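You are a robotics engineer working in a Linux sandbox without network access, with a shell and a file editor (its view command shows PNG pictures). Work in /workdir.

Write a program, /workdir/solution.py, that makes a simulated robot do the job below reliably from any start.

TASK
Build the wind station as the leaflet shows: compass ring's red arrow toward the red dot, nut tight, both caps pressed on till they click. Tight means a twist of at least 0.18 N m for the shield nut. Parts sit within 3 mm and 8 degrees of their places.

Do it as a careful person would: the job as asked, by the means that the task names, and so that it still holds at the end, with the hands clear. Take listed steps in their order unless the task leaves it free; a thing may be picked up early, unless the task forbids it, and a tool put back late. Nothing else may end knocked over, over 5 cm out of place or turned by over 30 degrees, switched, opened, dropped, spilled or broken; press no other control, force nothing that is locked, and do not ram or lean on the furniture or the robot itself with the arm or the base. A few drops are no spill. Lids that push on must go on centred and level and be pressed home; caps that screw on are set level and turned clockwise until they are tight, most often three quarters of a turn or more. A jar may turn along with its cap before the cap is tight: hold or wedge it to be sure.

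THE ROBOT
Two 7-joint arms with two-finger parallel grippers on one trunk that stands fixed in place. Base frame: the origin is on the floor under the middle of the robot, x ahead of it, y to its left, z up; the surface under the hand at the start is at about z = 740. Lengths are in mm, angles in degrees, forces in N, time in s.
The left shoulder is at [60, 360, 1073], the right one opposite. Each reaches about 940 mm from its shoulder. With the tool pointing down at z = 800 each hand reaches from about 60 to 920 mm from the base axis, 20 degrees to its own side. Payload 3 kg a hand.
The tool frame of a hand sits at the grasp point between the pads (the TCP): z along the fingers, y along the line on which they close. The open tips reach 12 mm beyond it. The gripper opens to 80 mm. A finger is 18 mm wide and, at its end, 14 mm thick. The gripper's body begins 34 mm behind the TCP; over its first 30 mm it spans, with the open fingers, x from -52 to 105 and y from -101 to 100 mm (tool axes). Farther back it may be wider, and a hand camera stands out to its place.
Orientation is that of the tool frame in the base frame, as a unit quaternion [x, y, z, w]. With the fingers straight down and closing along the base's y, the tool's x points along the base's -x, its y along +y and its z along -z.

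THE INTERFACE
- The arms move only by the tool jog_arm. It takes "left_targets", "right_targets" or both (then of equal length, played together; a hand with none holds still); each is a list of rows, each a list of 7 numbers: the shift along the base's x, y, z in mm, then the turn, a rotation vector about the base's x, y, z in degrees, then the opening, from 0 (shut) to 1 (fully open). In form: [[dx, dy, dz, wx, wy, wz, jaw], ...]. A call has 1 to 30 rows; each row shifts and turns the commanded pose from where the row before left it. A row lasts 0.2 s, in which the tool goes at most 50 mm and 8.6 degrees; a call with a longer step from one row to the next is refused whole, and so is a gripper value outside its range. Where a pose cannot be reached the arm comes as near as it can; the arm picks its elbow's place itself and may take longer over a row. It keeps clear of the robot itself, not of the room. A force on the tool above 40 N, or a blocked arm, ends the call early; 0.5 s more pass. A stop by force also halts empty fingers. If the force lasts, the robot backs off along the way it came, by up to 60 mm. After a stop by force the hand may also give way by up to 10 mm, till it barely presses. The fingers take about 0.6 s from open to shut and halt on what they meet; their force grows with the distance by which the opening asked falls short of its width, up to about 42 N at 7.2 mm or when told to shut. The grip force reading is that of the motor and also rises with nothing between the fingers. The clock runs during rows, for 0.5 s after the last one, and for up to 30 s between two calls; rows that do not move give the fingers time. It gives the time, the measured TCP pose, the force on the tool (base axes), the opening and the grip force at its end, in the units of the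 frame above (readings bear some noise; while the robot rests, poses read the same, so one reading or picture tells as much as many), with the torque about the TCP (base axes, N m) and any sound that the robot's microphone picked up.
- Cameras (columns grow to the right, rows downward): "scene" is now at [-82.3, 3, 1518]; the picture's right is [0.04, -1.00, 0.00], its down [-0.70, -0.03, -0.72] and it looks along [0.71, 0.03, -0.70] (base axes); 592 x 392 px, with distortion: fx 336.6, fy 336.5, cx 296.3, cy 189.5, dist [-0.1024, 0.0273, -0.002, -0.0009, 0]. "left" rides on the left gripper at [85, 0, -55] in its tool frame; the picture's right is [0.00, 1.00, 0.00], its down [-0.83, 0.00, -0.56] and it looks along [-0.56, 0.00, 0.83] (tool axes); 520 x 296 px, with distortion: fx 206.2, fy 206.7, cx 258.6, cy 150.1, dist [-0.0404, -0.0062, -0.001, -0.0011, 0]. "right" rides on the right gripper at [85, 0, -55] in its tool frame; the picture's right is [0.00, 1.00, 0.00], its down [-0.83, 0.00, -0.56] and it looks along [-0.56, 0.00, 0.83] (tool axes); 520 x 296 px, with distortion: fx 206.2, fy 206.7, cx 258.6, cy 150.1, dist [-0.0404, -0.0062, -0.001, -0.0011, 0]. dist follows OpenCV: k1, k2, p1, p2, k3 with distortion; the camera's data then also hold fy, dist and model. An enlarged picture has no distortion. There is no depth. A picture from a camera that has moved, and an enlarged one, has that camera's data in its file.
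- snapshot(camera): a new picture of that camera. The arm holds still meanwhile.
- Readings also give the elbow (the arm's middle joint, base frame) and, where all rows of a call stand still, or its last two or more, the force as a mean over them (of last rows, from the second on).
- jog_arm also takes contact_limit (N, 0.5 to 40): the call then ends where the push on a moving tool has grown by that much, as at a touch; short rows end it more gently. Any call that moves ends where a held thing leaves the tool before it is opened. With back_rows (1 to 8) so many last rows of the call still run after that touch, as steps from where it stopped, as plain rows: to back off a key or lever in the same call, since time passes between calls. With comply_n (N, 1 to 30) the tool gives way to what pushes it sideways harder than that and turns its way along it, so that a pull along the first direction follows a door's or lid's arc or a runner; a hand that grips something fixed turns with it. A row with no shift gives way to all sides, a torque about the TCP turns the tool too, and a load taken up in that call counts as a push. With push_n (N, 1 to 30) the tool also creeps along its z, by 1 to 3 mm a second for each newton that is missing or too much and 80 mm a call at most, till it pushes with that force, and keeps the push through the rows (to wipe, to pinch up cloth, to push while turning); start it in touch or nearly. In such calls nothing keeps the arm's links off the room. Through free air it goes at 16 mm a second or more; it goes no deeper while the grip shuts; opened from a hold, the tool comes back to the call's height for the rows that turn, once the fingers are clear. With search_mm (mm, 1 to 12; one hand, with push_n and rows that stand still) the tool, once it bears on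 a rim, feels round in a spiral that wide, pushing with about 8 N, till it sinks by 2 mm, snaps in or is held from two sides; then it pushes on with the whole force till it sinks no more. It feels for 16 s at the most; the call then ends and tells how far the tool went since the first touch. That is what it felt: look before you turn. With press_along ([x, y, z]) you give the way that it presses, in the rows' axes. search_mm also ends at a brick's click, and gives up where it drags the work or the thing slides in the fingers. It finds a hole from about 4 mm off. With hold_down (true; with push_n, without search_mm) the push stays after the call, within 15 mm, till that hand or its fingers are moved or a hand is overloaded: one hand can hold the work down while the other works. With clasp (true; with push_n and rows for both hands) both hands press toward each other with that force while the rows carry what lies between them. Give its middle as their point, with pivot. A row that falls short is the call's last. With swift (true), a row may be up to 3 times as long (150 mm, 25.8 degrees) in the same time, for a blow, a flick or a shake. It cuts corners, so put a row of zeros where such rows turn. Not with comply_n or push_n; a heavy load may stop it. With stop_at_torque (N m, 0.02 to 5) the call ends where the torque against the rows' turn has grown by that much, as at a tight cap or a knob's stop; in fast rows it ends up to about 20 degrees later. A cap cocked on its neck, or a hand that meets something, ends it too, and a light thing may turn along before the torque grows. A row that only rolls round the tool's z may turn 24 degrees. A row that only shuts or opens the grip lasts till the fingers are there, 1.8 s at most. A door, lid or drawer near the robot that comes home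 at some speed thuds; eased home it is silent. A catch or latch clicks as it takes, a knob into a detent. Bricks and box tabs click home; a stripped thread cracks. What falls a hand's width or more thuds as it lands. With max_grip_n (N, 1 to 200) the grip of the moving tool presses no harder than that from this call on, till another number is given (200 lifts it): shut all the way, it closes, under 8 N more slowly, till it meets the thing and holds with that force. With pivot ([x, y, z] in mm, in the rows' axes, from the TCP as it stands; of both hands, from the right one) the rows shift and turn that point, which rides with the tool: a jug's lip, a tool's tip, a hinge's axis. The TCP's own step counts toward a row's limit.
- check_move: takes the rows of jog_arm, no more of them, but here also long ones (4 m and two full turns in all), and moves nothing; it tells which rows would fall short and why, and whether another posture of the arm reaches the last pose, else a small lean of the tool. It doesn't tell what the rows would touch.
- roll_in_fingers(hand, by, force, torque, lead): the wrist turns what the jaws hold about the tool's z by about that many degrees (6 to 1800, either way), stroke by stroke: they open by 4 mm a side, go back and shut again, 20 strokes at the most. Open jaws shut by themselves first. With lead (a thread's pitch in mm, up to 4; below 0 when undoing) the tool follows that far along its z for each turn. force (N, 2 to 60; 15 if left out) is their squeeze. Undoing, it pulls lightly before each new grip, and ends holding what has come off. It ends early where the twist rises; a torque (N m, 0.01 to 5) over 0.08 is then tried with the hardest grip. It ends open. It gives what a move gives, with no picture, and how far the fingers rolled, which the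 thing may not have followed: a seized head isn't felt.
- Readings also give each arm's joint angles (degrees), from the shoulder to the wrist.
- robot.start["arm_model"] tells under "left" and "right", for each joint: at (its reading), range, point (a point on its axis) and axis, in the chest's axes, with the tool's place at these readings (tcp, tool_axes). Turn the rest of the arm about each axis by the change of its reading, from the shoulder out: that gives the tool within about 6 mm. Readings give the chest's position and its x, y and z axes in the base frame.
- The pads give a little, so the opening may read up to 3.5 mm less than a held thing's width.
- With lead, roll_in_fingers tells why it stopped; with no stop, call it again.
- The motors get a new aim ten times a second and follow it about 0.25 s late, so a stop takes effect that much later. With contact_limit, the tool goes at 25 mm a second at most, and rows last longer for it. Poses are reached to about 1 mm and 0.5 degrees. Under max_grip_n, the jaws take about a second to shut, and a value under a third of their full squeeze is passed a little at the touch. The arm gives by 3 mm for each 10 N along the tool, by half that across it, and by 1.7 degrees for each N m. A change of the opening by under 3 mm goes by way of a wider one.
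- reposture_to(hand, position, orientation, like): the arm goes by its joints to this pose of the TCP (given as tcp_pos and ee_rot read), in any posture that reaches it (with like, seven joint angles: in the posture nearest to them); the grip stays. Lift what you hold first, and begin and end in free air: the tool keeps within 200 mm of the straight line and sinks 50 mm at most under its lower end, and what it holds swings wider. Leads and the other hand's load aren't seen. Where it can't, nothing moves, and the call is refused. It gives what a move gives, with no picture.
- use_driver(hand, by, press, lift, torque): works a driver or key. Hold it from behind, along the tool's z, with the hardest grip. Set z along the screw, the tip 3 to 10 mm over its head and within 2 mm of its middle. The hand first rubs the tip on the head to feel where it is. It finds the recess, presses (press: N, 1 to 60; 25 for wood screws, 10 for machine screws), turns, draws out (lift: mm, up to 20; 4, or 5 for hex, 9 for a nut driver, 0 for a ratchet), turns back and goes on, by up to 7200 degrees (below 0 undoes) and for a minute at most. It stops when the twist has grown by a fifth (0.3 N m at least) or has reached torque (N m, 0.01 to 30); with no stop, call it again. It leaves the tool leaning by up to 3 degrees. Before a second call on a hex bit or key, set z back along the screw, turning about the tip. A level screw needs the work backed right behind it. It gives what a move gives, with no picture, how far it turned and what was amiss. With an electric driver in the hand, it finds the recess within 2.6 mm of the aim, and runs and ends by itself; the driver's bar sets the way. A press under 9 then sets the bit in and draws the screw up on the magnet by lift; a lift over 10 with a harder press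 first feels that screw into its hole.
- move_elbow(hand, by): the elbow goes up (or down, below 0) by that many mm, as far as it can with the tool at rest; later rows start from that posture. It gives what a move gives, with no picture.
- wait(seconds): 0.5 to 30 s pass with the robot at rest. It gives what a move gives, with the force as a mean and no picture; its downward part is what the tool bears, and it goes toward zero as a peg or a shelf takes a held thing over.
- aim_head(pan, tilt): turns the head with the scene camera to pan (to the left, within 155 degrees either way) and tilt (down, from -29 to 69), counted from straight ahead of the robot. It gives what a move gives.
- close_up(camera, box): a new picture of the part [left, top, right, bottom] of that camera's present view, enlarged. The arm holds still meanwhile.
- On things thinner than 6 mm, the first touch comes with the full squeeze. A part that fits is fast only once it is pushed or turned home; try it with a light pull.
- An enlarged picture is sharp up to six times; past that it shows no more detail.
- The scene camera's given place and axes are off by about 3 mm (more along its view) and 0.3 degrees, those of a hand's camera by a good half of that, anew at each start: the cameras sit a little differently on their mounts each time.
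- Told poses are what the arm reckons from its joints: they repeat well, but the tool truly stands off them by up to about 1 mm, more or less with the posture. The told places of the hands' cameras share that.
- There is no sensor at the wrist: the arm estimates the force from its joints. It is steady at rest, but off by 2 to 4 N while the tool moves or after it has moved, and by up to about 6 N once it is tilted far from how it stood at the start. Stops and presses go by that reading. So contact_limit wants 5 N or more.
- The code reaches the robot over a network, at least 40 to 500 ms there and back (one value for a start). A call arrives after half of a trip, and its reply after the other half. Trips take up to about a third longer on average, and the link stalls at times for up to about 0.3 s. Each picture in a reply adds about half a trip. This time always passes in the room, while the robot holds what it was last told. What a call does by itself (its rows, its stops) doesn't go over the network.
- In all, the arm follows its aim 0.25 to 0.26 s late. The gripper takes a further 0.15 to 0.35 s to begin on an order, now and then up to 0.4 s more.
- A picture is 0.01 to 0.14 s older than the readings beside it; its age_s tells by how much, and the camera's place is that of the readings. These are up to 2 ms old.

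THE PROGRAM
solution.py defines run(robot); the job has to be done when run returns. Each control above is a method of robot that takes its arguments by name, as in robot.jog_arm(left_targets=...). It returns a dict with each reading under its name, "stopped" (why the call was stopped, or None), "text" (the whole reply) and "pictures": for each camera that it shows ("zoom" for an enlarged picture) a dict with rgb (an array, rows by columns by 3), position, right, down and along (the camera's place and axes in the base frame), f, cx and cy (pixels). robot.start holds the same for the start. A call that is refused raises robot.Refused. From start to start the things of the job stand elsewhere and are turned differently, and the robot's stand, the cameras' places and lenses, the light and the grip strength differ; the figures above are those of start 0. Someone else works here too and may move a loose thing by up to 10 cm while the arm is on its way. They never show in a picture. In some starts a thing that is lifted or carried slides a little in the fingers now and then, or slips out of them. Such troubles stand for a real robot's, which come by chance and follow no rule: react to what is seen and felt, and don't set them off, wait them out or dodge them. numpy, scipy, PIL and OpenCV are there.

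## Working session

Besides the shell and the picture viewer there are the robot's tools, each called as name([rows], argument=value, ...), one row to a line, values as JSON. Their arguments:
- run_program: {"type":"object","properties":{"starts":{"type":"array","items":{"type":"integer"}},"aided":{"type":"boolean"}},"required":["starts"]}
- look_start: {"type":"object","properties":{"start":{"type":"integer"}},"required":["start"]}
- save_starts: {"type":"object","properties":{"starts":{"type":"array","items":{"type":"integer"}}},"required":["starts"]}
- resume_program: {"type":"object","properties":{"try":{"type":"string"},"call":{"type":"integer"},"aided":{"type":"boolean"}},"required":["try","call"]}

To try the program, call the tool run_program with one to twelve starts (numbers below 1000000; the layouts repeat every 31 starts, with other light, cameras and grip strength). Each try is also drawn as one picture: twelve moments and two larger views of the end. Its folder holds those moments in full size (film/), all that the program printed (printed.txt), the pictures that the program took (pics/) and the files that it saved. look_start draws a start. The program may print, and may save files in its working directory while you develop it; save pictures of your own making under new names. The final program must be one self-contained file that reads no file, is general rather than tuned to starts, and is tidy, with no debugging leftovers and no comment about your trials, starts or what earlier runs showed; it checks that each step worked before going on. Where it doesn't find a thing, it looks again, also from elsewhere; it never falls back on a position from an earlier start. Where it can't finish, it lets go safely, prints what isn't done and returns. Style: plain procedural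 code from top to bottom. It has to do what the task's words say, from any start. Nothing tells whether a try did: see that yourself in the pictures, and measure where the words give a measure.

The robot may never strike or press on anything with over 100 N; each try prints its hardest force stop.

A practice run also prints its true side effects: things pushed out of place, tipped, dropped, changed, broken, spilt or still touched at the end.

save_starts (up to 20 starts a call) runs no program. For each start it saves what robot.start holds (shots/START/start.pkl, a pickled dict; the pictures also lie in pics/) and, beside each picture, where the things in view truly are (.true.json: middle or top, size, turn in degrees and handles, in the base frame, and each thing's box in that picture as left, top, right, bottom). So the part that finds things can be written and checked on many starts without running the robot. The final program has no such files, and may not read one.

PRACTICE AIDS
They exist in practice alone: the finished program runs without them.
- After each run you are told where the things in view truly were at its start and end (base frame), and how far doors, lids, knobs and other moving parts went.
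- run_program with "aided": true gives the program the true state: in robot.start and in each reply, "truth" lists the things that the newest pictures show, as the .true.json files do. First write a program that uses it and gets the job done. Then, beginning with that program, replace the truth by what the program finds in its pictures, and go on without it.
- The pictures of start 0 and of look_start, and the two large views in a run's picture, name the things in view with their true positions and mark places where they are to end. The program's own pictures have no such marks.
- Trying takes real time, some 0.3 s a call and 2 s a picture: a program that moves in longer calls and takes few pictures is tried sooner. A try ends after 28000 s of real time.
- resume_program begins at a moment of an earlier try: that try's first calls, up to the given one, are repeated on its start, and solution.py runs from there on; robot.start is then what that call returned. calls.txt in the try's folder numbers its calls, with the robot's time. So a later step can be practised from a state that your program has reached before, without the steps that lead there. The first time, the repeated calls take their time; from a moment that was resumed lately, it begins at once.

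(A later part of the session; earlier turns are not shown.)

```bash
            scores = np.array([edge_scores(view, maps, carried(spin, edges), offsets) for spin in spins])
            poses += [shift(*offsets[scores[k].argmax()]) @ spins[k] @ pose for k in scores.max(1).argsort()[-3:]]
    return poses


def locate(job, kind, views, spot):
    """Fits a part that may lie any way up to several views of a spot. Gives its pose, or None."""
    model, twins = MODELS[kind], as_bodies(of_kind(job["things"], kind))
    facing = shift(*spot) @ toward(spot - views[0]["pose"][:3, 3])
    slack, scale = 0.5 + model["radius"] / 45, pixels_per_mm(views[0], spot)
    maps = [edge_maps(view, slack * scale,
                      widened(np.uint8(shades_mask(view, kind) > widened(covered(view, twins), 10)), 6))
            for view in views]
    poses = rough_poses(model, LOOKS[kind][1], views[0], maps[0], facing, slack)
    offsets, ranked = lattice(1.5 * slack, *(facing[:3, :3] * [slack, slack, 30]).T), []
    for pose in poses:
        scores = sum(edge_scores(view, layers, visible_edges(model, pose, view, 2 * slack * scale), offsets)
                     for view, layers in zip(views, maps))
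        ranked.append((scores.max(), shift(*offsets[scores.argmax()]) @ pose))
    views, fits = [dict(view, screens=view["screens"] + screens_near(job, spot)) for view in views], [(0.35, None)]
    for _, pose in sorted(ranked, key=lambda entry: -entry[0])[:16]:
        for reach in (2 * slack, 1.0):
            pose, support = refine(model, pose, views, (5, 5, 5, 15, 15, 15), reach)
        if clearance([(model, pose)], as_bodies(station(job)) + twins + [TABLE_TOP]) > -3.5:
            fits.append(((support - 0.4) * np.sqrt(len(visible_edges(model, pose, views[0])[0])), pose))
    return max(fits, key=lambda fit: fit[0])[1]


def find_stray(job, kind, overview):
    """Looks closely at each odd spot of the overview, then at those that the hands' cameras find over the table."""
    for hand, x, y in ((None, 0, 0), ("right", 860, -170), ("left", 860, 130), ("right", 660, -300), ("left", 660, 300)):
        view = look_down(job, hand, [x - 40, y], np.array([x, y, TABLE]), 300) if hand else overview
        for spot in odd_spots(job, view, kind):
            nearer = "left" if spot[1] > 0 else "right"
            places = carried(shift(*spot) @ turn(z=outward(job, nearer, spot)),
                             [[-110, 0, 0], [-30, 110, 0], [-30, -110, 0]])
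            pose = locate(job, kind, [look_down(job, nearer, place, spot, MODELS[kind]["radius"] + 28)
                                      for place in places], spot)
            if pose is not None:
                return job["things"].append({"kind": kind, "pose": pose, "doubted": True})
    print(f"A {kind} is not in sight.")


# ---------------------------------------------------------------- taking it up and turning it over

MEETING = (680.0, 0.0, TABLE + 260)


def across(radius, z, frame=np.eye(4)):
    points = carried(frame, circle(radius, z, 24))
    return list(zip(points[:12], points[12:]))


def hub_pinches(arms):
    pairs = [(SOCKET_X, -8.35, 9), (SOCKET_X, 8.35, 9)], [(SOCKET_X, 0, 0), (SOCKET_X, 0, SOCKET_Z)]
    return ([carried(turn(z=angle), pair) for pair in pairs for angle in range(0, 360, 360 // arms)]
            + [((0, 0, 0), (0, 0, 23.9))] + across(9.35, 19.5))


# For each kind: pairs of opposite points by which it can be held in any position, in order of choice.
PLUG = [((0, 0, -PEG), (0, 0, 11)), ((0, -6.4, 5.5), (0, 6.4, 5.5)), ((0, -4, -9.5), (0, 4, -9.5)),
        ((-4, 0, -9.5), (4, 0, -9.5))]
PINCHES = {
    "shield plate": across(9.5, 17) + across(31, 1.5), "shield roof": across(9.5, 17) + across(36, 1.5),
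    "shield nut": across(14.7, 11) + [((0, 0, 0), (0, 0, 16))], "compass ring": across(29, 5),
    "bearing": across(11, 3.5) + [((0, 0, 0), (0, 0, 7))], "cap": across(10.5, 6) + [((0, 0, 0), (0, 0, 15.7))],
    "rotor hub": hub_pinches(3), "vane hub": hub_pinches(2),
    "scoop": PLUG + across(20.85, 1.5, CUP_AXIS),
    "pointer": PLUG + across(5.8, 29, NOSE_AXIS) + [((-6.4, 0, 5.5), (48.5, 0, 5.5))],
    "tail": PLUG + [((55, -1.5, 18), (55, 1.5, 18)), ((54, 0, 0.4), (54, 0, 44.4)), ((-6.4, 0, 8), (62.6, 0, 5))],
}


def all_holds(job, hand, part, seat):
    """The ways to hold a part. Each names the hands in which it suits: to mount an arm, or to stand up another part."""
    kind = part["kind"]
    if kind in HUB:
        ways = [dict(plan, suits=[hand]) for plan in grip_plans(job, hand, part, seat) if plan["at seat"] > 7]
    else:
        ways = [{"grip": grip_pose(point, angle, lean), "width": width, "suits": list(SIDE)}
                for point, width, _, turns in GRIPS[kind] for lean in (15, 30, 0) for angle in turns]
    ways = [dict(way, pinch=PINCH, rank=0) for way in ways]
    body = [(MODELS[kind], np.eye(4))]
    for rank, pair in enumerate(np.array(PINCHES[kind])):
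        for (first, second), angle in itertools.product((pair, pair[::-1]), ANY):
            grip = shift(*pair.mean(0)) @ toward(second - first) @ turn(x=90) @ turn(y=angle) @ shift(z=-6)
            width = length(second - first)
            if clearance(hand_bodies(grip, width + 3) + hand_bodies(grip @ shift(z=-18), width + 8), body, 1) > 0:
                ways.append({"grip": grip, "width": width, "suits": [], "pinch": np.array([0, 0, 6.0]),
                             "rank": rank / len(PINCHES[kind])})
    return ways


def ways_to_lift(job, part, ways):
    """The tool poses within reach that pinch a lying part, also a little askew, as (cost, hand, way, pose)."""
    options, wanted = [], {hand for way in ways for hand in way["suits"]}
    for way in ways:
        exact = part["pose"] @ way["grip"] @ shift(*way["pinch"])
        roll = np.degrees(np.arctan2(exact[2, 1], -exact[2, 2]))
        if tilt_of(exact) < 120 or abs(roll) > 40:
            continue
        for level, swivel, lift in itertools.product({0, round(roll / 2), round(roll)}, (0, 12, -12), (0, 2, 4, 6)):
            pose = nudged(exact @ turn(x=level), [0, 0, lift, 0, 0, swivel]) @ shift(*-way["pinch"])
            touches = carried(inverse(pose) @ exact, [[0, way["width"] / 2, 0], [0, -way["width"] / 2, 0]])
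            askew = np.hypot(level, swivel)
            if askew > 22 or touches[:, 2].max() > 11:
                continue
            cost = askew / 8 + max(touches[:, 2].max() - 8, 0) + 2 * way["rank"] + (180 - tilt_of(pose)) / 45
            cost += 10 * sum(length(step_between(pose, spent) / [1, 1, 1, 3, 3, 3]) < 12 for spent in job["spent"])
            options += [(cost + (0 if hand in way["suits"] else 5 if OTHER[hand] in wanted else 7), hand, way, pose)
                        for hand in SIDE if min(ease(job, hand, pose), ease(job, hand, pose @ shift(z=-45))) > 4]
    return sorted(options, key=lambda option: option[0])


def choose_lift(job, part, ways):
    """The cheapest way to lift the part that keeps the hand off the table and off other things."""
    bodies, best = obstacles(job, part), (np.inf,)
    for cost, hand, way, pose in ways_to_lift(job, part, ways):
        if cost >= best[0]:
            break
        moving = [body for back in (0, 20, 45) for body in hand_bodies(pose @ shift(z=-back), opening_for(way["width"]))]
        if min(carried(place, body["corners"])[:, 2].min() for body, place in moving) > TABLE:
            room = clearance(moving, bodies + as_bodies([part]), 4)
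            if room > 0.5 and cost + 4 - room < best[0]:
                best = cost + 4 - room, hand, way, pose
    if len(best) == 1:
        raise Mishap(f"the {part['kind']} lies where no hand can grip it")
    return best[1:]


def meeting(job, ways, room):
    """A pose of the part at which each hand reaches its way to hold it, with that much room between them; or None."""
    between = (ways["right"]["grip"] - ways["left"]["grip"])[:3, 2]
    if length(between) < 1.35:
        return None
    middle = (ways["right"]["grip"] + ways["left"]["grip"])[:3, 3] / 2
    poses = [shift(*MEETING) @ turn(y=angle) @ turn(x=-90) @ inverse(toward(between)) @ shift(*-middle)
             for angle in ANY]
    comfort = [min(min(120 - abs(attitude(job, hand, pose @ way["grip"])[2] - 190),
                       40 + 150 * (pose @ way["grip"])[:3, 2] @ [0.5, 0, -0.87]) for hand, way in ways.items())
               for pose in poses]
    hands = [[body for gap, back in ((way["width"], 0), (opening_for(way["width"]), 0), (opening_for(way["width"]), 25))
              for body in hand_bodies(way["grip"] @ shift(z=-back), gap)] for way in ways.values()]
    return poses[np.argmax(comfort)] if max(comfort) > 0 and clearance(*hands, room) >= room else None


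def next_hold(job, hand, way, ways, passes, room):
    """How the other hand is to take the part, so that it is held as it suits after so many passes; or None."""
    for other in ways:
        if passes > 1 or OTHER[hand] in other["suits"]:
            if meeting(job, {hand: way, OTHER[hand]: other}, room) is not None:
                if passes == 1 or next_hold(job, OTHER[hand], other, ways, passes - 1, room):
                    return other
    return None


def sight_load(job, hand, play_of_turn):
    """Finds the load, which may have turned by that much in the fingers, with this hand's camera. Gives its pose."""
    load = job["load"]
    model, holder = MODELS[load["kind"]], tool_pose(job, load["hand"])
    view = close_up(job, hand, carried(holder @ load["held"], model["corners"]), 10)
    view["screens"] += hand_bodies(holder, job["now"][load["hand"] + "_width"]) * (hand != load["hand"])
    poses = [inverse(view["tool"]) @ holder @ turn(*angles) @ load["held"]
             for angles in lattice(6, *play_of_turn * np.eye(3))]
    pose, support = search(model, poses, in_tool_frame(view), 8, (3, 3, 3, 6, 6, 6), tries=12)
    if support < 0.33 or not holds(job, load):
        raise Mishap(f"the {load['kind']} does not sit in the fingers as it should")
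    return view["tool"] @ pose


def hand_over(job, ways):
    """Passes the load to the other hand. Gives the way in which that one holds it."""
    load = job["load"]
    giver, taker = load["hand"], OTHER[load["hand"]]
    way = {"grip": inverse(load["held"]), "width": job["now"][giver + "_width"]}
    for passes, room in itertools.product((1, 2) if load["kind"] in HUB else (1,), (6, 1.5)):
        other = next_hold(job, giver, way, ways, passes, room)
        if other:
            break
    else:
        raise Mishap(f"the {load['kind']} cannot be passed to the other hand")
    pose = meeting(job, {giver: way, taker: other}, room)
    move(job, giver, at_level(job["aim"][giver], MEETING[2]))
    travel(job, giver, pose @ way["grip"])
    near = pose @ other["grip"] @ shift(z=-65)
    move(job, taker, shift(y=90 * SIDE[taker]) @ near, near, gap=opening_for(other["width"]))
    pose = sight_load(job, taker, 6)
    move(job, taker, pose @ other["grip"] @ shift(z=-45))
    grasp(job, taker, dict(load, pose=pose), pose @ other["grip"], other["width"])
    back = job["aim"][giver] @ shift(z=-65)
    move(job, giver, back, shift(y=90 * SIDE[giver]) @ back, gap=opening_for(way["width"]), stride=15)
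    travel(job, taker, leaning([620, 300 * SIDE[taker], MEETING[2]], 40 * SIDE[taker], 15))
    return other


def take_stray(job, hand, part, seat):
    """Lifts a part that lies anyhow, and passes it from hand to hand till it is held as it suits."""
    ways = all_holds(job, hand, part, seat)
    hand, way, goal = choose_lift(job, part, ways)
    job["spent"].append(goal)
    travel(job, hand, goal @ shift(z=-45), opening_for(way["width"]))
    goal = follow(job, hand, [part], 4, (2, 2, 0.3, 0, 0, 0)) @ goal
    grasp(job, hand, part, goal, way["width"])
    move(job, hand, raised(job["aim"][hand], 10), raised(goal, 10) @ shift(z=-45), stride=6, contact_limit=12)
    for _ in range(4):
        hand = job["load"]["hand"]
        job["load"]["held"] = inverse(tool_pose(job, hand)) @ sight_load(job, hand, 24)
        if hand in way["suits"]:
            return
        way = hand_over(job, ways)
    raise Mishap(f"the {part['kind']} does not come to lie right in the fingers")


# ---------------------------------------------------------------- looking at everything

def find_base(job, view):
    """Finds the beam in the head camera's view; if it is new or has moved, measures it with a hand's camera."""
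    old, pose, support = job["beam"] and job["beam"]["pose"], None, 0
    if job["beam"]:
        pose, support = search(MODELS["beam"], [old @ turn(z=angle) for angle in (0, -2, 2, -4, 4)],
                               dict(view, screens=as_bodies(job["mounted"])), 15, (4, 4, 0, 0, 0, 1))
        if support > 0.35 and length(step_between(old, pose) * [1, 1, 0, 0, 0, 2.4]) < 4:
            return
    if support <= 0.35:
        pose, support = find_beam(view)
    if support < 0.25:
        raise Mishap("the base is not in sight")
    if job["beam"]:
        displace(job["mounted"], pose @ inverse(old))
    job["beam"] = {"kind": "beam", "pose": pose}
    view["pose"] = measure_beam(job) @ view["pose"]
    job["fix"]["scene"] = inverse(job["mount"]["scene"]) @ view["pose"]


def find_hub(job, hub):
    """Finds how a hub is turned, however far it has swung."""
    hand, axis, group = "left" if hub["kind"] == "rotor hub" else "right", hub["pose"][:3, 3], on_hub(job, hub)
    view = look_down(job, hand, axis - [70, 0, 0], axis + [0, 0, 20], 90)
    pose, _ = search(assembly(as_bodies(group)), [hub["pose"] @ turn(z=angle) for angle in range(0, 360, 2)], view, 4,
                     (2, 2, 0, 0, 0, 5), tries=8)
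    displace(group, pose @ inverse(hub["pose"]))
    follow(job, hand, group, 3, (1, 1, 0, 0, 0, 5), range(-6, 7, 3))


def find_offered(job):
    """Looks whether the part that was last brought to a seat has stayed there, or is stuck on the way down to it."""
    offer = job["offered"]
    kind, period, seat = offer["kind"], LOOKS[offer["kind"]][1], offer["pose"]
    if kind in HUB:
        seat = of_kind(job["mounted"], HUB[kind])[0]["pose"] @ seat
    else:
        seat = job["beam"]["pose"] @ seat
    spot = raised(seat, offer["entry"] / 2)[:3, 3]
    views = [look_down(job, offer["hand"], spot + place, spot, 2 * MODELS[kind]["radius"])
             for place in ([-90, 0, 0], [-60, 80 * SIDE[offer["hand"]], 0])]
    views = [dict(view, screens=view["screens"] + screens_near(job, spot)) for view in views]
    turns = range(-9, 10, 3) if kind in HUB else range(0, max(period, 1), 5)
    poses = [raised(seat, height) @ turn(z=angle) for height in np.arange(-1, offer["entry"] + 4, 3) for angle in turns]
    spread = 2, 2, 4, 3, 3, 5 * (period > 0)
    pose, support = refine(MODELS[kind], search(MODELS[kind], poses, views[0], 2, spread, tries=8)[0], views, spread)
    if support > 0.45 and kind != "cap" and sits_on(kind, pose, seat):
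        take_as_mounted(job, {"kind": kind, "pose": shift(*seat[:3, 3]) @ turn(z=yaw_of(pose))})
    elif support > 0.45:
        return [{"kind": kind, "pose": pose, "doubted": True}]
    return []


def trusted(job, part):
    """Whether a sighting from afar will do: not where a grip has failed, nor at a new place for a part that was lost."""
    for old in of_kind(job["things"], part["kind"]):
        if length((old["pose"] - part["pose"])[:3, 3]) < 9:
            return not old["doubted"]
    return part["kind"] != job["lifted"]


def missing(things):
    return [kind for kind in KIT for _ in range(KIT[kind] - len(of_kind(things, kind)))]


def survey(job):
    """Parks the arms, and finds the station and all that is not mounted yet."""
    for hand in SIDE:
        park(job, hand)
    view = joined([close_up(job, "scene", [[x, y, TABLE]], 140) for x in (670, 920) for y in (350, -30, -410)])
    find_base(job, view)
    for hub in of_kind(job["mounted"], *HUB.values()):
        find_hub(job, hub)
    stuck = find_offered(job) if job["offered"] else []
    known = as_bodies(station(job) + stuck)
    holders = take_stock(view, ["scoop rack", "tray"], known)
    holders += take_stock(view, ["vane rack"], known + as_bodies(holders))
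    for holder in holders:
        holder["pose"] = holder["pose"] @ turn(z=180 * (abs(yaw_of(holder["pose"])) > 90))
    parts = take_stock(view, missing(job["mounted"] + stuck), known)
    job["things"] = [part for part in parts if trusted(job, part)] + stuck + holders
    for kind in missing(job["mounted"] + job["things"]):
        find_stray(job, kind, view)
E
git mv 2>/dev/null; rm src/h_run.py; cat > src/i_run.py <<'E'
# ---------------------------------------------------------------- the leaflet

# For each kind: the height of its seat over the table, and by how much it is higher when it meets its pin or socket.
SEATS = {"shield plate": (25, 86), "shield roof": (79, 32), "shield nut": (NUT_START, 7), "compass ring": (38, 28),
         "bearing": (66, 42), "rotor hub": (73, 35), "vane hub": (73, 35), "cap": (98, 10)}
PLATE_PITCH = 18.0


def fetch(job, hand, kind, seat):
    """Gets a part of the kind into the fingers; one that has strayed comes first. Gives the seat, turned to suit."""
    parts = sorted(of_kind(job["things"], kind), key=lambda part: length(part["pose"][:3, 3] - job["shoulder"][hand]))
    parts = [part for part in parts if part["doubted"]][:1] or (parts[-1:] if kind in HUB else parts)
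    if not parts:
        raise Mishap(f"no {kind} is in sight")
    racks = [rack for rack in of_kind(job["things"], HOLDER.get(kind)) if not without(parts, *in_rack(job, rack))]
    stands, in_reach = tilt_of(parts[0]["pose"]) < 7, choose_grip(job, [hand], parts, seat)["merit"] > 3
    if stands and racks:
        if not in_reach:
            fetch_rack(job, hand, racks[0], parts[0], seat)
    elif not stands or not in_reach and choose_grip(job, list(SIDE), parts, seat)["merit"] < 1:
        take_stray(job, hand, parts[0], seat)
        if kind in HUB:
            return best_seat(job, seat)
        parts = [lay_down(job)]
        parts[0]["pose"] = shift(*parts[0]["pose"][:2, 3], TABLE) @ turn(z=yaw_of(parts[0]["pose"]))
    return pick(job, hand, parts, seat)


def seat_load(job, seat, entry, hub):
    """Brings the load home to its seat, lining it up anew if it jams. Gives the seat as it was last seen."""
    kind, hand = job["load"]["kind"], job["load"]["hand"]
    top, short = 70 if kind == "compass ring" else entry, 3 * (kind == "cap")
    for _ in range(3):
        seat = line_up(job, seat, top, hub)
        job["offered"] = {"kind": kind, "hand": hand, "entry": entry, "pose": inverse((hub or job["beam"])["pose"]) @ seat}
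        seat = hover(job, seat, top)
        job["heard"] = []
        if lower(job, raised(seat, short), entry - short) and (kind != "cap" or clicks_home(job, hand)):
            return seat
        move(job, hand, at_level(job["aim"][hand], (seat @ inverse(job["load"]["held"]))[2, 3] + top + 13), stride=6)
    raise Mishap(f"the {kind} does not go down to its seat")


def mount(job, hand, kind, number=1):
    """Puts the part of that kind and number in its place: on the middle rod, or on the post on the hand's side."""
    if len(of_kind(job["mounted"], kind)) == number:
        return
    post, hub = 0 if kind.startswith("shield") else -POST_X * SIDE[hand], None
    if kind in HUB:
        hub, = of_kind(job["mounted"], HUB[kind])
        seat, entry = free_socket(job, hand, hub), PEG
    else:
        below = PLATE_PITCH * (number - 1) * (kind == "shield plate")
        seat = job["beam"]["pose"] @ shift(post, 0, SEATS[kind][0] + below) @ turn(z=-90)
        entry = SEATS[kind][1] - below
    seat = fetch(job, hand, kind, seat)
    hand = job["load"]["hand"]
    part = {"kind": kind, "pose": seat_load(job, seat, entry, hub)}
    release(job)
    if not (kind == "cap" and job["heard"] or is_seated(job, hand, part)):
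        raise Mishap(f"the {kind} does not sit in its place")
    take_as_mounted(job, part)
    if hub or kind in HUB.values():
        follow(job, hand, on_hub(job, hub or part), 3, (1, 1, 0, 0, 0, 5), range(-30, 31, 5))


STEPS = [
    ("setting up the left camera", calibrate, "left"),
    ("setting up the right camera", calibrate, "right"),
    ("finding the parts", survey),
    ("the first plate", mount, "right", "shield plate", 1),
    ("the second plate", mount, "right", "shield plate", 2),
    ("the third plate", mount, "right", "shield plate", 3),
    ("the roof", mount, "right", "shield roof"),
    ("setting on the nut", mount, "right", "shield nut"),
    ("tightening the nut", tighten, "right"),
    ("the compass ring", mount, "right", "compass ring"),
    ("the vane's bearing", mount, "right", "bearing", 1),
    ("the rotor's bearing", mount, "left", "bearing", 2),
    ("the rotor hub", mount, "left", "rotor hub"),
    ("the vane hub", mount, "right", "vane hub"),
    ("the vane's cap", mount, "right", "cap", 1),
    ("the rotor's cap", mount, "left", "cap", 2),
    ("the first scoop", mount, "left", "scoop", 1),
    ("the second scoop", mount, "left", "scoop", 2),
    ("the third scoop", mount, "left", "scoop", 3),
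    ("the tail", mount, "right", "tail"),
    ("the pointer", mount, "right", "pointer"),
]
TIDYING = [
    ("putting the scoops' rack back", return_rack, "left", "scoop rack"),
    ("putting the vane's rack back", return_rack, "right", "vane rack"),
    ("turning the rotor as the leaflet shows", align_hub, "left", "scoop", 0, 120),
    ("turning the vane as the leaflet shows", align_hub, "right", "pointer", 180, 360),
]


# ---------------------------------------------------------------- the whole job

def let_go(job):
    """Draws back the empty hands, sets down what is still held, and parks the arms."""
    if job["load"] and not holds(job, job["load"]):
        job["load"] = None
    for hand in SIDE:
        aim = job["aim"][hand] = tool_pose(job, hand)
        if job["load"] and job["load"]["hand"] == hand:
            feel(job, hand, at_level(aim, TABLE + 150), stride=8)
        else:
            back = aim @ shift(z=-70 * (tilt_of(aim) < 150 and aim[2, 3] > HIGH))
            feel(job, hand, at_level(back, HIGH), gap=opening_for(job["now"][hand + "_width"]), stride=15, max_grip_n=200)
    if job["load"]:
        lay_down(job)
    for hand in SIDE:
        park(job, hand)


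def attempt(job, name, action, *arguments):
    """Does a step; after a mishap it lets go, looks at everything anew and tries again. Tells whether it got done."""
    for tries in range(7):
        try:
            if tries and action is not let_go:
                let_go(job)
                if job["beam"]:
                    survey(job)
            action(job, *arguments)
            return True
        except (Mishap, job["robot"].Refused) as trouble:
            print(f"Trouble with {name}: {trouble}")
    return False


def run(robot):
    job = connect(robot)
    left_over = list(STEPS)
    while left_over and attempt(job, *left_over[0]):
        del left_over[0]
    left_over += [step for step in TIDYING + [("clearing the hands", let_go)] if not attempt(job, *step)]
    print("Not done: " + ", ".join(step[0] for step in left_over) if left_over else "The wind station is built.")
E
python3 - <<'E'
from ed import *
put('line_up','''
def line_up(job, seat, top, hub):
    """Carries the load to beside the top of its pin or socket. Gives the seat as the camera sees it from there."""
    hand = job["load"]["hand"]
    over = raised(seat @ inverse(job["load"]["held"]), top + 16)
    travel(job, hand, shift(*carried(turn(z=yaw_of(over)), [-20, -32, 12] if hub else [-48, 0, 0])) @ over)
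    if hub:
        return follow(job, hand, on_hub(job, hub), 3, (1, 1, 0, 0, 0, 5), range(-15, 16, 3)) @ seat
    return find_pin(job, hand, seat) @ seat


def hover(job, seat, top):
    """Holds the load upright over its pin or socket, however it sits in the fingers. Gives the seat, turned to suit."""
    for _ in range(3):
        move(job, job["load"]["hand"], raised(seat @ inverse(job["load"]["held"]), top + 13), stride=20)
        if not check_load(job):
            break
        seat = best_seat(job, seat)
    return seat
''')
put('is_seated','''
def sits_on(kind, pose, seat):
    askew = abs(wrapped(yaw_of(pose) - yaw_of(seat))) * (LOOKS[kind][1] == 360)
    return abs(pose[2, 3] - seat[2, 3]) < 2.5 and tilt_of(pose) < 6 and askew < 20


def is_seated(job, hand, part):
    """Checks by a close-up, and by another from farther back if need be, that a part sits where it should."""
    period = LOOKS[part["kind"]][1]
    for back in (0, 30):
        move(job, hand, job["aim"][hand] @ shift(-back, 0, -back))
        pose, support = look_at(job, hand, part, 3, (1, 1, 3, 1, 1, 5 * (period > 0)),
                                range(-12, 13, 4) if period else (0,), (-2, 0, 2, 5, 9))
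        if support > 0.4 and sits_on(part["kind"], pose, part["pose"]):
            return True
    return False


def take_as_mounted(job, part):
    job["mounted"].append(part)
    job.update(lifted=None, offered=None, spent=[])
''')
put('look_at','''
def screens_near(job, spot, *but):
    """The known things that may hide something at the spot; a little lower, so as not to hide what lies on them."""
    return [(model, raised(pose, -1.2)) for model, pose in obstacles(job, *but)
            if length(pose[:3, 3] - spot) < model["radius"] + 110]


def look_at(job, hand, thing, span, spread, turns=(0,), heights=(0,)):
    """Fits a thing anew to a close-up from the hand. Gives its pose and the share of its edges that were found."""
    model = MODELS[thing["kind"]]
    points = carried(thing["pose"], model["corners"])
    view = close_up(job, hand, points, span + 2)
    view["screens"] += load_bodies(job, view["tool"]) + screens_near(job, points.mean(0), thing)
    poses = [nudged(thing["pose"], [0, 0, height, 0, 0, angle]) for angle in turns for height in heights]
    return search(model, poses, view, span, spread, tries=5)
''')
sub('f_handle.py','''def follow(job, hand, things, *arguments, **options):''','def follow(job, hand, things, *arguments):','things[0], *arguments, **options)','things[0], *arguments)',
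'''        change = follow(job, hand, [part], 10, (5, 5, 0.3, 0, 0, 5 * (period > 0)), range(0, max(period, 1), 4))
''','''        change = follow(job, hand, [part], 10, (5, 5, 0.3, 0, 0, 5 * (swing > 0)), range(-swing, swing + 1, 4))
''','''    period = LOOKS[parts[0]["kind"]][1]
    for _ in range(3):
        plan = choose''','''    swing = 8 if parts[0]["kind"] in HUB else LOOKS[parts[0]["kind"]][1] // 2
    for _ in range(3):
        plan = choose''')
E
sed -i "s/g_build h_run/g_build h_stray i_run/" off.py; grep -a "FIT" runs/017_start*/printed.txt | awk '{print}' | python3 -c "
import sys,re,collections,numpy as np
prev=None; D=collections.defaultdict(list)
import glob
for f in glob.glob('runs/017_start*/printed.txt'):
    after=False
    for l in open(f,errors='ignore'):
        if l.startswith('PART'): after=True
        m=re.match(r'\s+FIT \d+ ([a-z ]+) ([0-9.]+) .* d=(\[[^]]*\])',l)
        if m and after: after=False; D[m[1]].append([float(m[2])]+eval(m[3]))
for k,v in D.items():
    v=np.array(v); print(k,'support %.2f..%.2f dz %.1f..%.1f mean %.1f tilt %.1f'%(v[:,0].min(),v[:,0].max(),v[:,3].min(),v[:,3].max(),v[:,3].mean(),np.hypot(v[:,4],v[:,5]).max()))
"
```

```text
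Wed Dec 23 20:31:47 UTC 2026
11:                 [circle(3.2, 23), circle(4, 0), circle(9.3, 0)])
16:                 [circle(3.2, 16), circle(4, 0)])
shield plate support 0.71..0.89 dz -3.1..-1.2 mean -2.1 tilt 0.6
shield roof support 0.31..0.87 dz -4.0..2.5 mean -2.1 tilt 1.2
shield nut support 0.58..0.65 dz -3.6..-1.8 mean -2.5 tilt 0.9
compass ring support 0.80..0.95 dz -2.1..0.2 mean -1.5 tilt 0.5
bearing support 0.83..0.93 dz -2.8..-0.2 mean -1.6 tilt 0.9
rotor hub support 0.73..0.84 dz -2.7..-0.8 mean -1.7 tilt 0.9
vane hub support 0.78..0.87 dz -3.0..-1.4 mean -2.1 tilt 0.6
cap support 0.86..0.92 dz -2.4..-0.1 mean -1.3 tilt 0.4
scoop support 0.68..0.86 dz -1.8..0.6 mean -0.8 tilt 1.4
tail support 0.73..0.88 dz -4.6..0.1 mean -3.1 tilt 0.5
pointer support 0.65..0.79 dz -2.1..-0.0 mean -1.3 tilt 1.0
beam support 0.64..0.74 dz 0.0..0.0 mean 0.0 tilt 0.0
```

```bash
cd /workdir && ls && wc -l src/*.py && cat build.py && cat e0.py && cat src/y_debug.py
```

```text
build.py
d1.py
d10.py
d11.py
d12.py
d13.py
d14.py
d15.py
d16.py
d17.py
d18.py
d19.py
d2.py
d20.py
d21.py
d22.py
d23.py
d24.py
d25.py
d26.py
d27.py
d3.py
d4.py
d5.py
d6.py
d7.py
d8.py
d9.py
dev.py
dims.py
dr.py
e.py
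e0.py
e1.py
e2.py
e3.py
ed.py
ex.py
explib.py
lg.sh
loc.py
mock.py
mont.py
off.py
pics
runs
shots
solution.py
src
src_017
src_pre_stray
st.sh
start0
t1.py
vw.py
x.pkl
xb.pkl
  173 src/a_geom.py
  105 src/b_models.py
  178 src/c_fit.py
  201 src/d_robot.py
  170 src/e_survey.py
  332 src/f_handle.py
  185 src/g_build.py
  344 src/h_stray.py
  138 src/i_run.py
  159 src/y_debug.py
 1985 total
"""build.py main.py [checkpoint.pkl]  -> solution.py with the debug chunk; build.py final -> the plain program"""
import sys,glob,base64,zlib
parts=[f for f in sorted(glob.glob('/workdir/src/*.py')) if 'y_debug' not in f]
s=''.join(open(f).read().rstrip('\n').lstrip('\n')+'\n\n\n' for f in parts).rstrip('\n')+'\n'
if sys.argv[1]!='final':
    s+=open('/workdir/src/y_debug.py').read()
    if len(sys.argv)>2: s+='\nBLOB=%r\n'%base64.b64encode(zlib.compress(open(sys.argv[2],'rb').read()))
    s+='\n'+open(sys.argv[1]).read()
compile(s,'solution.py','exec')
open('/workdir/solution.py','w').write(s); print(len(s.split('\n')),'lines')



# ---------------------------------------------------------------- development only
import pickle, time, base64, zlib
from PIL import Image
DBG = {"n": 0, "depth": 0, "quiet": False, "job": None, "views": [], "calls": 0}


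def P(pose):
    r = Rotation.from_matrix(pose[:3, :3]).as_euler("ZYX", degrees=True)
    return "[%.2f %.2f %.2f | y%.1f p%.1f r%.1f]" % (*pose[:3, 3], *r)


def name_of(model):
    return next((k for k, m in MODELS.items() if m is model), "other")


def overlay(model, pose, view, support, guess):
    im = np.ascontiguousarray(view["rgb"].clip(0, 255).astype(np.uint8))
    DBG["n"] += 1
    DBG["views"].append({"n": DBG["n"], "rgb": im.copy(), "pose": view["pose"], "f": view["f"], "centre": view["centre"],
                         "fit": pose, "guess": guess, "kind": name_of(model), "tool": view.get("tool"),
                         "screens": [(name_of(m), m["high"], p) for m, p in view["screens"]]})
    for u, v in outline(view, visible_edges(model, pose, view))[1].round().astype(int):
        im[v, u] = (255, 0, 255); im[v, u + 1] = (255, 255, 0)
    cv2.putText(im, "%d %s %.2f" % (DBG["n"], name_of(model), support), (3, im.shape[0] - 6), 0, 0.5, (255, 255, 0), 1, cv2.LINE_AA)
    Image.fromarray(im).save("f%03d.jpg" % DBG["n"], quality=88)
    print("   FIT %d %s %.2f %s d=%s" % (DBG["n"], name_of(model), support, P(pose), step_between(guess, pose).round(1).tolist()), DBG.get("creep"))


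def watched(inner, first):
    def outer(model, poses, view, *a, **k):
        DBG["depth"] += 1
        try:
            fit = inner(model, poses, view, *a, **k)
        finally:
            DBG["depth"] -= 1
        for v in view if isinstance(view, list) else [view]:
            if DBG["depth"] == 0 and "tint" not in v:
                overlay(model, fit[0], v, fit[1], first(poses))
        return fit
    return outer


search = watched(search, lambda poses: poses[len(poses) // 2])
refine = watched(refine, lambda pose: pose)
plain_call, plain_stock = call, take_stock


def call(job, control, **arguments):
    DBG["job"] = job
    before = dict(job["now"])
    reply = plain_call(job, control, **arguments)
    if control == "close_up":
        h = arguments["camera"]
        if h != "scene":
            DBG["creep"] = (np.array(job["now"][h + "_tcp_pos"]) - before[h + "_tcp_pos"]).round(1).tolist() if h + "_tcp_pos" in reply else "none"
        if reply.get("truth"):
            DBG.setdefault("truth", []).append((job["now"]["clock"], DBG["n"] + 1, reply["truth"]))
        return reply
    hands = [h for h in SIDE if h + "_targets" in arguments or arguments.get("hand") == h] or [DBG.get("hand", "right")]
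    DBG["hand"] = h = hands[0]
    n = job["now"]
    extra = {k: v for k, v in arguments.items() if "targets" not in k}
    print(" %6.1f %s %s %s F%s T%s w%.1f g%.0f q%s %s %s" % (n["clock"], h[0], control[:3], n[h + "_tcp_pos"], n[h + "_force"], n[h + "_wrist_torque"],
          n[h + "_width"], n[h + "_grip_force"], np.round(n[h + "_joint angles"]).astype(int).tolist(), extra or "", (reply["stopped"] or "")[:75]))
    for line in reply["text"].split("\n"):
        if line and not line.startswith(("left_", "right_", "chest", "head", "clock", "truth", "left joints", "right joints", "stopped in")):
            print("        >>", line[:260])
    return reply


def take_stock(view, *a, **k):
    things = plain_stock(view, *a, **k)
    im = np.ascontiguousarray(view["rgb"].clip(0, 255).astype(np.uint8))
    for t in things:
        for u, v in outline(view, visible_edges(MODELS[t["kind"]], t["pose"], view))[1].round().astype(int):
            im[v, u] = (255, 0, 255); im[v, u + 1] = (255, 255, 0)
    DBG["n"] += 1
    Image.fromarray(im).save("s%03d.jpg" % DBG["n"], quality=88)
    print("   STOCK", DBG["n"], len(things), [(t["kind"], t["pose"][:2, 3].round().tolist(), round(float(t.get("score", 0)), 2)) for t in things])
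    return things


def checkpoint(job, tag):
    state = {k: v for k, v in job.items() if k not in ("robot", "now")}
    pickle.dump(state, open("ck_%s.pkl" % tag, "wb"))
    if tag == "end":
        pickle.dump(DBG["views"], open("views.pkl", "wb"))
        pickle.dump(DBG.get("truth"), open("truth.pkl", "wb"))
    print("CHECKPOINT", tag, "clock", job["now"]["clock"])


def restored(robot, blob):
    job = pickle.loads(zlib.decompress(base64.b64decode(blob)))
    job.update(robot=robot, now=dict(robot.start))
    call(job, "wait", seconds=0.5)
    return job


plain_pick, plain_lower, plain_slide, plain_attempt, plain_run, plain_recover = grasp, lower, plan_slide, attempt, run, recover
plain_print = print


def print(*a):
    if a and a[0] == "Trouble:":
        DBG.setdefault("troubles", []).append((DBG.get("step"), str(a[1])[:110]))
    plain_print(*a)


def grasp(job, hand, part, goal, width):
    print("PLAN", hand, part["kind"], P(goal), "w", width, "grip", P(inverse(part["pose"]) @ goal))
    return plain_pick(job, hand, part, goal, width)


def lower(job, seat, entry):
    print("GOAL", P(seat @ inverse(job["load"]["held"])))
    try:
        return plain_lower(job, seat, entry)
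    finally:
        print("PART", step_between(seat, tool_pose(job, job["load"]["hand"]) @ job["load"]["held"]).round(1).tolist())


def plan_slide(job, hand, rack, *a):
    r = plain_slide(job, hand, rack, *a)
    print("DRAG", P(rack["pose"]), P(r[2]), P(r[3]), round(180 - tilt_of(r[0])), round(r[1]))
    return r


def mark(job, tag):
    call(job, "wait", seconds=0.5)
    checkpoint(job, tag)


def attempt(job, action, *arguments):
    DBG["step"] = DBG.get("step", 0) + 1
    mark(job, "%02d" % DBG["step"])
    print("STEP", DBG["step"], action.__name__, [a for a in arguments if not isinstance(a, dict)])
    return plain_attempt(job, action, *arguments)


def recover(job, *a):
    mark(job, "t%d" % len(DBG.get("troubles", [])))
    return plain_recover(job, *a)


def guarded(inner, robot):
    try:
        inner(robot)
    except Exception as error:
        import traceback
        print(traceback.format_exc())
        DBG.setdefault("troubles", []).append(("CRASH", repr(error)[:200]))
    mark(DBG["job"], "end")
    print("\n" * 2300, "TROUBLES", DBG.get("troubles"), "step", DBG.get("step"))


def run(robot):
    guarded(plain_run, robot)
```

```bash
cd /workdir && cat src/a_geom.py src/b_models.py
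```

```text
"""Builds the wind station in the order of the leaflet.

Every part has a small model made of convex solids. The head camera finds the parts by colour, the hand
cameras fit the models' edges to close-ups, and the hands lean outward so that they reach the far posts.
Lengths are in mm, angles in degrees, poses are 4 x 4 matrices in the base frame.
"""
import functools
import itertools

import cv2
import numpy as np
from scipy.spatial import ConvexHull
from scipy.spatial.transform import Rotation

TABLE, TABLE_FRONT = 740.0, 550.0


class Mishap(Exception):
    """A step did not go as it should have."""


# ---------------------------------------------------------------- poses

def shift(x=0.0, y=0.0, z=0.0):
    pose = np.eye(4)
    pose[:3, 3] = x, y, z
    return pose


def turn(x=0.0, y=0.0, z=0.0):
    pose = np.eye(4)
    pose[:3, :3] = cv2.Rodrigues(np.radians([x, y, z]))[0]
    return pose


def about(point, angle):
    """A turn round the upright line through the point."""
    return shift(*point) @ turn(z=angle) @ shift(*-point)


def toward(direction):
    """A turn that brings the z axis into the direction."""
    return turn(z=bearing_of(direction)) @ turn(y=np.degrees(np.arctan2(length(direction[:2]), direction[2])))


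def raised(pose, height):
    return shift(z=height) @ pose


def at_level(pose, z):
    return raised(pose, max(z - pose[2, 3], 0))


def upright(pose):
    return shift(*pose[:3, 3]) @ turn(z=yaw_of(pose))


def inverse(pose):
    return np.linalg.inv(pose)


def carried(pose, points):
    return np.asarray(points, float) @ pose[:3, :3].T + pose[:3, 3]


def nudged(pose, step):
    """The pose shifted by step[:3] and turned about its own origin by step[3:], both in base axes."""
    moved = turn(*step[3:]) @ pose
    moved[:3, 3] = pose[:3, 3] + step[:3]
    return moved


def step_between(start, end):
    spin = Rotation.from_matrix(end[:3, :3] @ start[:3, :3].T).as_rotvec(degrees=True)
    return np.r_[end[:3, 3] - start[:3, 3], spin]


def wrapped(angle, period=360.0):
    return (angle + period / 2) % period - period / 2


def bearing_of(vector):
    return np.degrees(np.arctan2(vector[1], vector[0]))


def yaw_of(pose):
    return bearing_of(pose[:2, 0])


def tilt_of(pose):
    return np.degrees(np.arccos(np.clip(pose[2, 2], -1, 1)))


def length(vector):
    return np.linalg.norm(vector, axis=-1)


# ---------------------------------------------------------------- shapes

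def circle(radius, z, sides=40):
    angle = np.arange(sides) * 2 * np.pi / sides
    return np.c_[radius * np.cos(angle), radius * np.sin(angle), np.full(sides, float(z))]


def lathe(*profile):
    return np.vstack([circle(radius, z) for radius, z in profile])


def oblong(x0, x1, half, z):
    return np.array([[x0, -half, z], [x1, -half, z], [x1, half, z], [x0, half, z]], float)


def square(half, z, x=0.0):
    return oblong(x - half, x + half, half, z)


def block(x0, x1, half, z0, z1):
    return np.vstack([oblong(x0, x1, half, z0), oblong(x0, x1, half, z1)])


def shape(solids, marks=()):
    """A model from the corners of convex solids and from closed lines that are drawn on them."""
    corners, edges, sides, planes = [], [], [], []
    for points in solids:
        hull = ConvexHull(points)
        first = sum(map(len, corners))
        for face, (triangle, neighbours) in enumerate(zip(hull.simplices, hull.neighbors)):
            for k, other in enumerate(neighbours):
                normals = hull.equations[[face, other], :3]
                if face < other and normals[0] @ normals[1] < 0.99999:
                    edges.append(first + np.delete(triangle, k))
                    sides.append(normals)
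        corners.append(points)
        planes.append(np.unique(hull.equations.round(5), axis=0))
    for points in marks:
        index = sum(map(len, corners)) + np.arange(len(points))
        edges += list(np.c_[index, np.roll(index, 1)])
        sides += [np.zeros((2, 3))] * len(points)
        corners.append(points)
    corners, edges, sides = np.vstack(corners), np.array(edges), np.array(sides)
    skin = np.vstack([np.linspace(start, end, int(length(end - start) / 5) + 2) for start, end in corners[edges]])
    middle = (corners.min(0) + corners.max(0)) / 2
    return {"corners": corners, "edges": edges, "sides": sides, "planes": planes, "solids": solids, "marks": marks,
            "sharp": (sides[:, 0] * sides[:, 1]).sum(1) < 0.8, "low": corners.min(0), "high": corners.max(0),
            "middle": middle, "radius": length(corners - middle).max(),
            "skin": skin[np.unique((skin / 3).round(), axis=0, return_index=True)[1]]}


def assembly(bodies):
    """One model of several (model, pose) pairs, in the frame of the first."""
    back = inverse(bodies[0][1])
    return shape(*([carried(back @ pose, points) for model, pose in bodies for points in model[key]]
                   for key in ("solids", "marks")))


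def distance_to(model, points, cap):
    """How far the nearest of the points, given in the model's frame, stays outside it; cap at the most."""
    near = points[((points > model["low"] - cap) & (points < model["high"] + cap)).all(1)]
    if len(near) == 0:
        return cap
    return min((near @ planes[:, :3].T + planes[:, 3]).max(1).min(initial=cap) for planes in model["planes"])


def clearance(movers, bodies, cap=10.0):
    """The least room between two lists of (model, pose); below zero where they overlap."""
    for mover, place in movers:
        for model, pose in bodies:
            apart = length(carried(place, mover["middle"]) - carried(pose, model["middle"]))
            if apart < mover["radius"] + model["radius"] + cap:
                relative = inverse(pose) @ place
                cap = min(cap, distance_to(model, carried(relative, mover["skin"]), max(cap, 0)),
                          distance_to(mover, carried(inverse(relative), model["skin"]), max(cap, 0)))
    return cap

# ---------------------------------------------------------------- the kit

POST_X = 135.0
SOCKET_X, SOCKET_Z = 25.5, 17.9
PEG = 13.2
CUP_AXIS, NOSE_AXIS = shift(45.8, 0, 5.3) @ turn(x=-90), shift(z=5.5) @ turn(y=90)


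def dish_shape(radius):
    return shape([lathe((radius - 0.6, 0), (radius, 2.3), (9.5, 9.3)), lathe((9.5, 9.3), (9.5, 23))],
                 [circle(3.2, 23), circle(4, 0), circle(9.3, 0)])


def nut_shape():
    return shape([lathe((8, 0), (8, 6)), lathe((14.7, 6), (14.7, 15), (14.0, 16))],
                 [circle(3.2, 16), circle(4, 0)])


def ring_shape():
    arrows = [np.array([[14, -8, 10], [28, 0, 10], [14, 8, 10]], float)]
    arrows += [carried(turn(z=angle), [[18, -3, 10], [27, 0, 10], [18, 3, 10]]) for angle in (90, 180, 270)]
    return shape([lathe((29, 0), (29, 10))], [square(11.25, 10), square(12, 0)] + arrows)


def bearing_shape():
    return shape([lathe((10.5, 0), (11, 0.6), (11, 6.4), (10.5, 7))],
                 [circle(radius, z) for radius in (9, 6.1) for z in (0, 7)] + [circle(4.2, 7), circle(5, 0)])


def cap_shape():
    return shape([lathe((10.5, 0), (10.5, 11.9), (7, 14.3), (3, 15.7))], [circle(5, 0)])


def hub_shape(arms):
    solids, marks = [lathe((9.35, 0), (9.35, 23.9))], [circle(4.15, 23.9), circle(5, 0)]
    for angle in np.arange(arms) * 360 / arms:
        solids += [carried(turn(z=angle), block(SOCKET_X - 8.35, SOCKET_X + 8.35, 8.35, 0, SOCKET_Z)),
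                   carried(turn(z=angle), block(0, SOCKET_X, 5, 0, 13.7))]
        marks.append(carried(turn(z=angle), square(4.35, SOCKET_Z, SOCKET_X)))
    return shape(solids, marks)


def arm_shape(solids, marks=()):
    """A part that plugs into a hub: a square head over a peg, and whatever reaches out from it along x."""
    return shape([block(-6.4, 6.4, 6.4, 0, 11), block(-4, 4, 4, -PEG, 0)] + solids, marks)


def scoop_shape():
    return arm_shape([block(0, 28, 2.45, 3, 8), carried(CUP_AXIS, lathe((20.85, 3.15), (8.8, -16.2), (0.5, -18.5)))])


def pointer_shape():
    return arm_shape([carried(NOSE_AXIS, lathe((3, 6.4), (3, 24))),
                      carried(NOSE_AXIS, lathe((5.8, 24), (5.8, 32.2), (0.5, 48.5)))])


def tail_shape():
    fin = ((6.4, 2.9), (6.4, 10.5), (61.6, 0), (70.5, 44.4), (46.7, 44.4))
    return arm_shape([np.array([[x, y, z] for y in (-1.5, 1.5) for x, z in fin])])


def post_solids(x):
    """The post that stands at x on the beam; its pin comes last."""
    spindle = lathe((4, 66), (4, 105.8), (3, 108))
    solids = {-POST_X: [lathe((20.3, 24), (19.5, 34), (13, 65.5)), spindle],
              0: [lathe((14, 24), (14, 30)), lathe((3, 30), (3, 114.8), (2, 116))],
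              POST_X: [lathe((20, 24), (20, 38)), block(-11, 11, 11, 38, 65), spindle]}
    return [solid + [x, 0, 0] for solid in solids[x]]


def beam_shape():
    posts = [solid for x in (-POST_X, 0, POST_X) for solid in post_solids(x)]
    return shape([block(-168.5, 168.5, 43, 0, 22.8)] + posts, [circle(5, 24) + [POST_X, -37, 0]])


@functools.lru_cache
def finger_shape(opening):
    """Both fingers in the tool frame."""
    arc = np.radians([0, 22.5, 45, 67.5, 90])
    profile = [(8.75, -5.35)] + list(zip(4.45 + 4.3 * np.cos(arc), 7.7 + 4.3 * np.sin(arc)))
    halves = [[(x, y, z) for x, z in profile for y in layer] for layer in ((0, 9.2), (9.2, 14.1))]
    halves.append([(8.75, 8, -5.35), (8.75, 14.6, -5.35), (10, 17.5, -22.9), (10, 25.5, -22.9)])
    return shape([np.array([[flip * x, side * (opening / 2 + y), z] for x, y, z in half for flip in (1, -1)])
                  for half in halves for side in (1, -1)])


def hand_shape():
    """The gripper's body, its camera and the wrist in the tool frame."""
    body = np.vstack([oblong(-15, 15, 92, -34), oblong(-20, 20, 101, -42), oblong(-32, 32, 101, -100)])
    stalk = np.array([[x, y, z] for y in (-16, 16) for x, z in ((78, -62), (78, -82), (30, -88), (30, -100))], float)
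    return shape([body, stalk, block(76, 110, 16, -82, -47), block(-52, -27, 17, -82, -43),
                  block(-50, 50, 50, -250, -100)])


HAND = hand_shape()
TABLE_TOP = shape([block(TABLE_FRONT, 1300, 800, -100, 0)]), shift(z=TABLE)
MODELS = {
    "beam": beam_shape(), "shield plate": dish_shape(31), "shield roof": dish_shape(36), "shield nut": nut_shape(),
    "compass ring": ring_shape(), "bearing": bearing_shape(), "cap": cap_shape(), "rotor hub": hub_shape(3),
    "vane hub": hub_shape(2), "scoop": scoop_shape(), "pointer": pointer_shape(), "tail": tail_shape(),
    "scoop rack": shape([block(-110, 110, 22, 0, 30)]), "vane rack": shape([block(-55, 55, 22, 0, 30)]),
    "tray": shape([block(-100, 100, 25, 0, 10)]),
}
```

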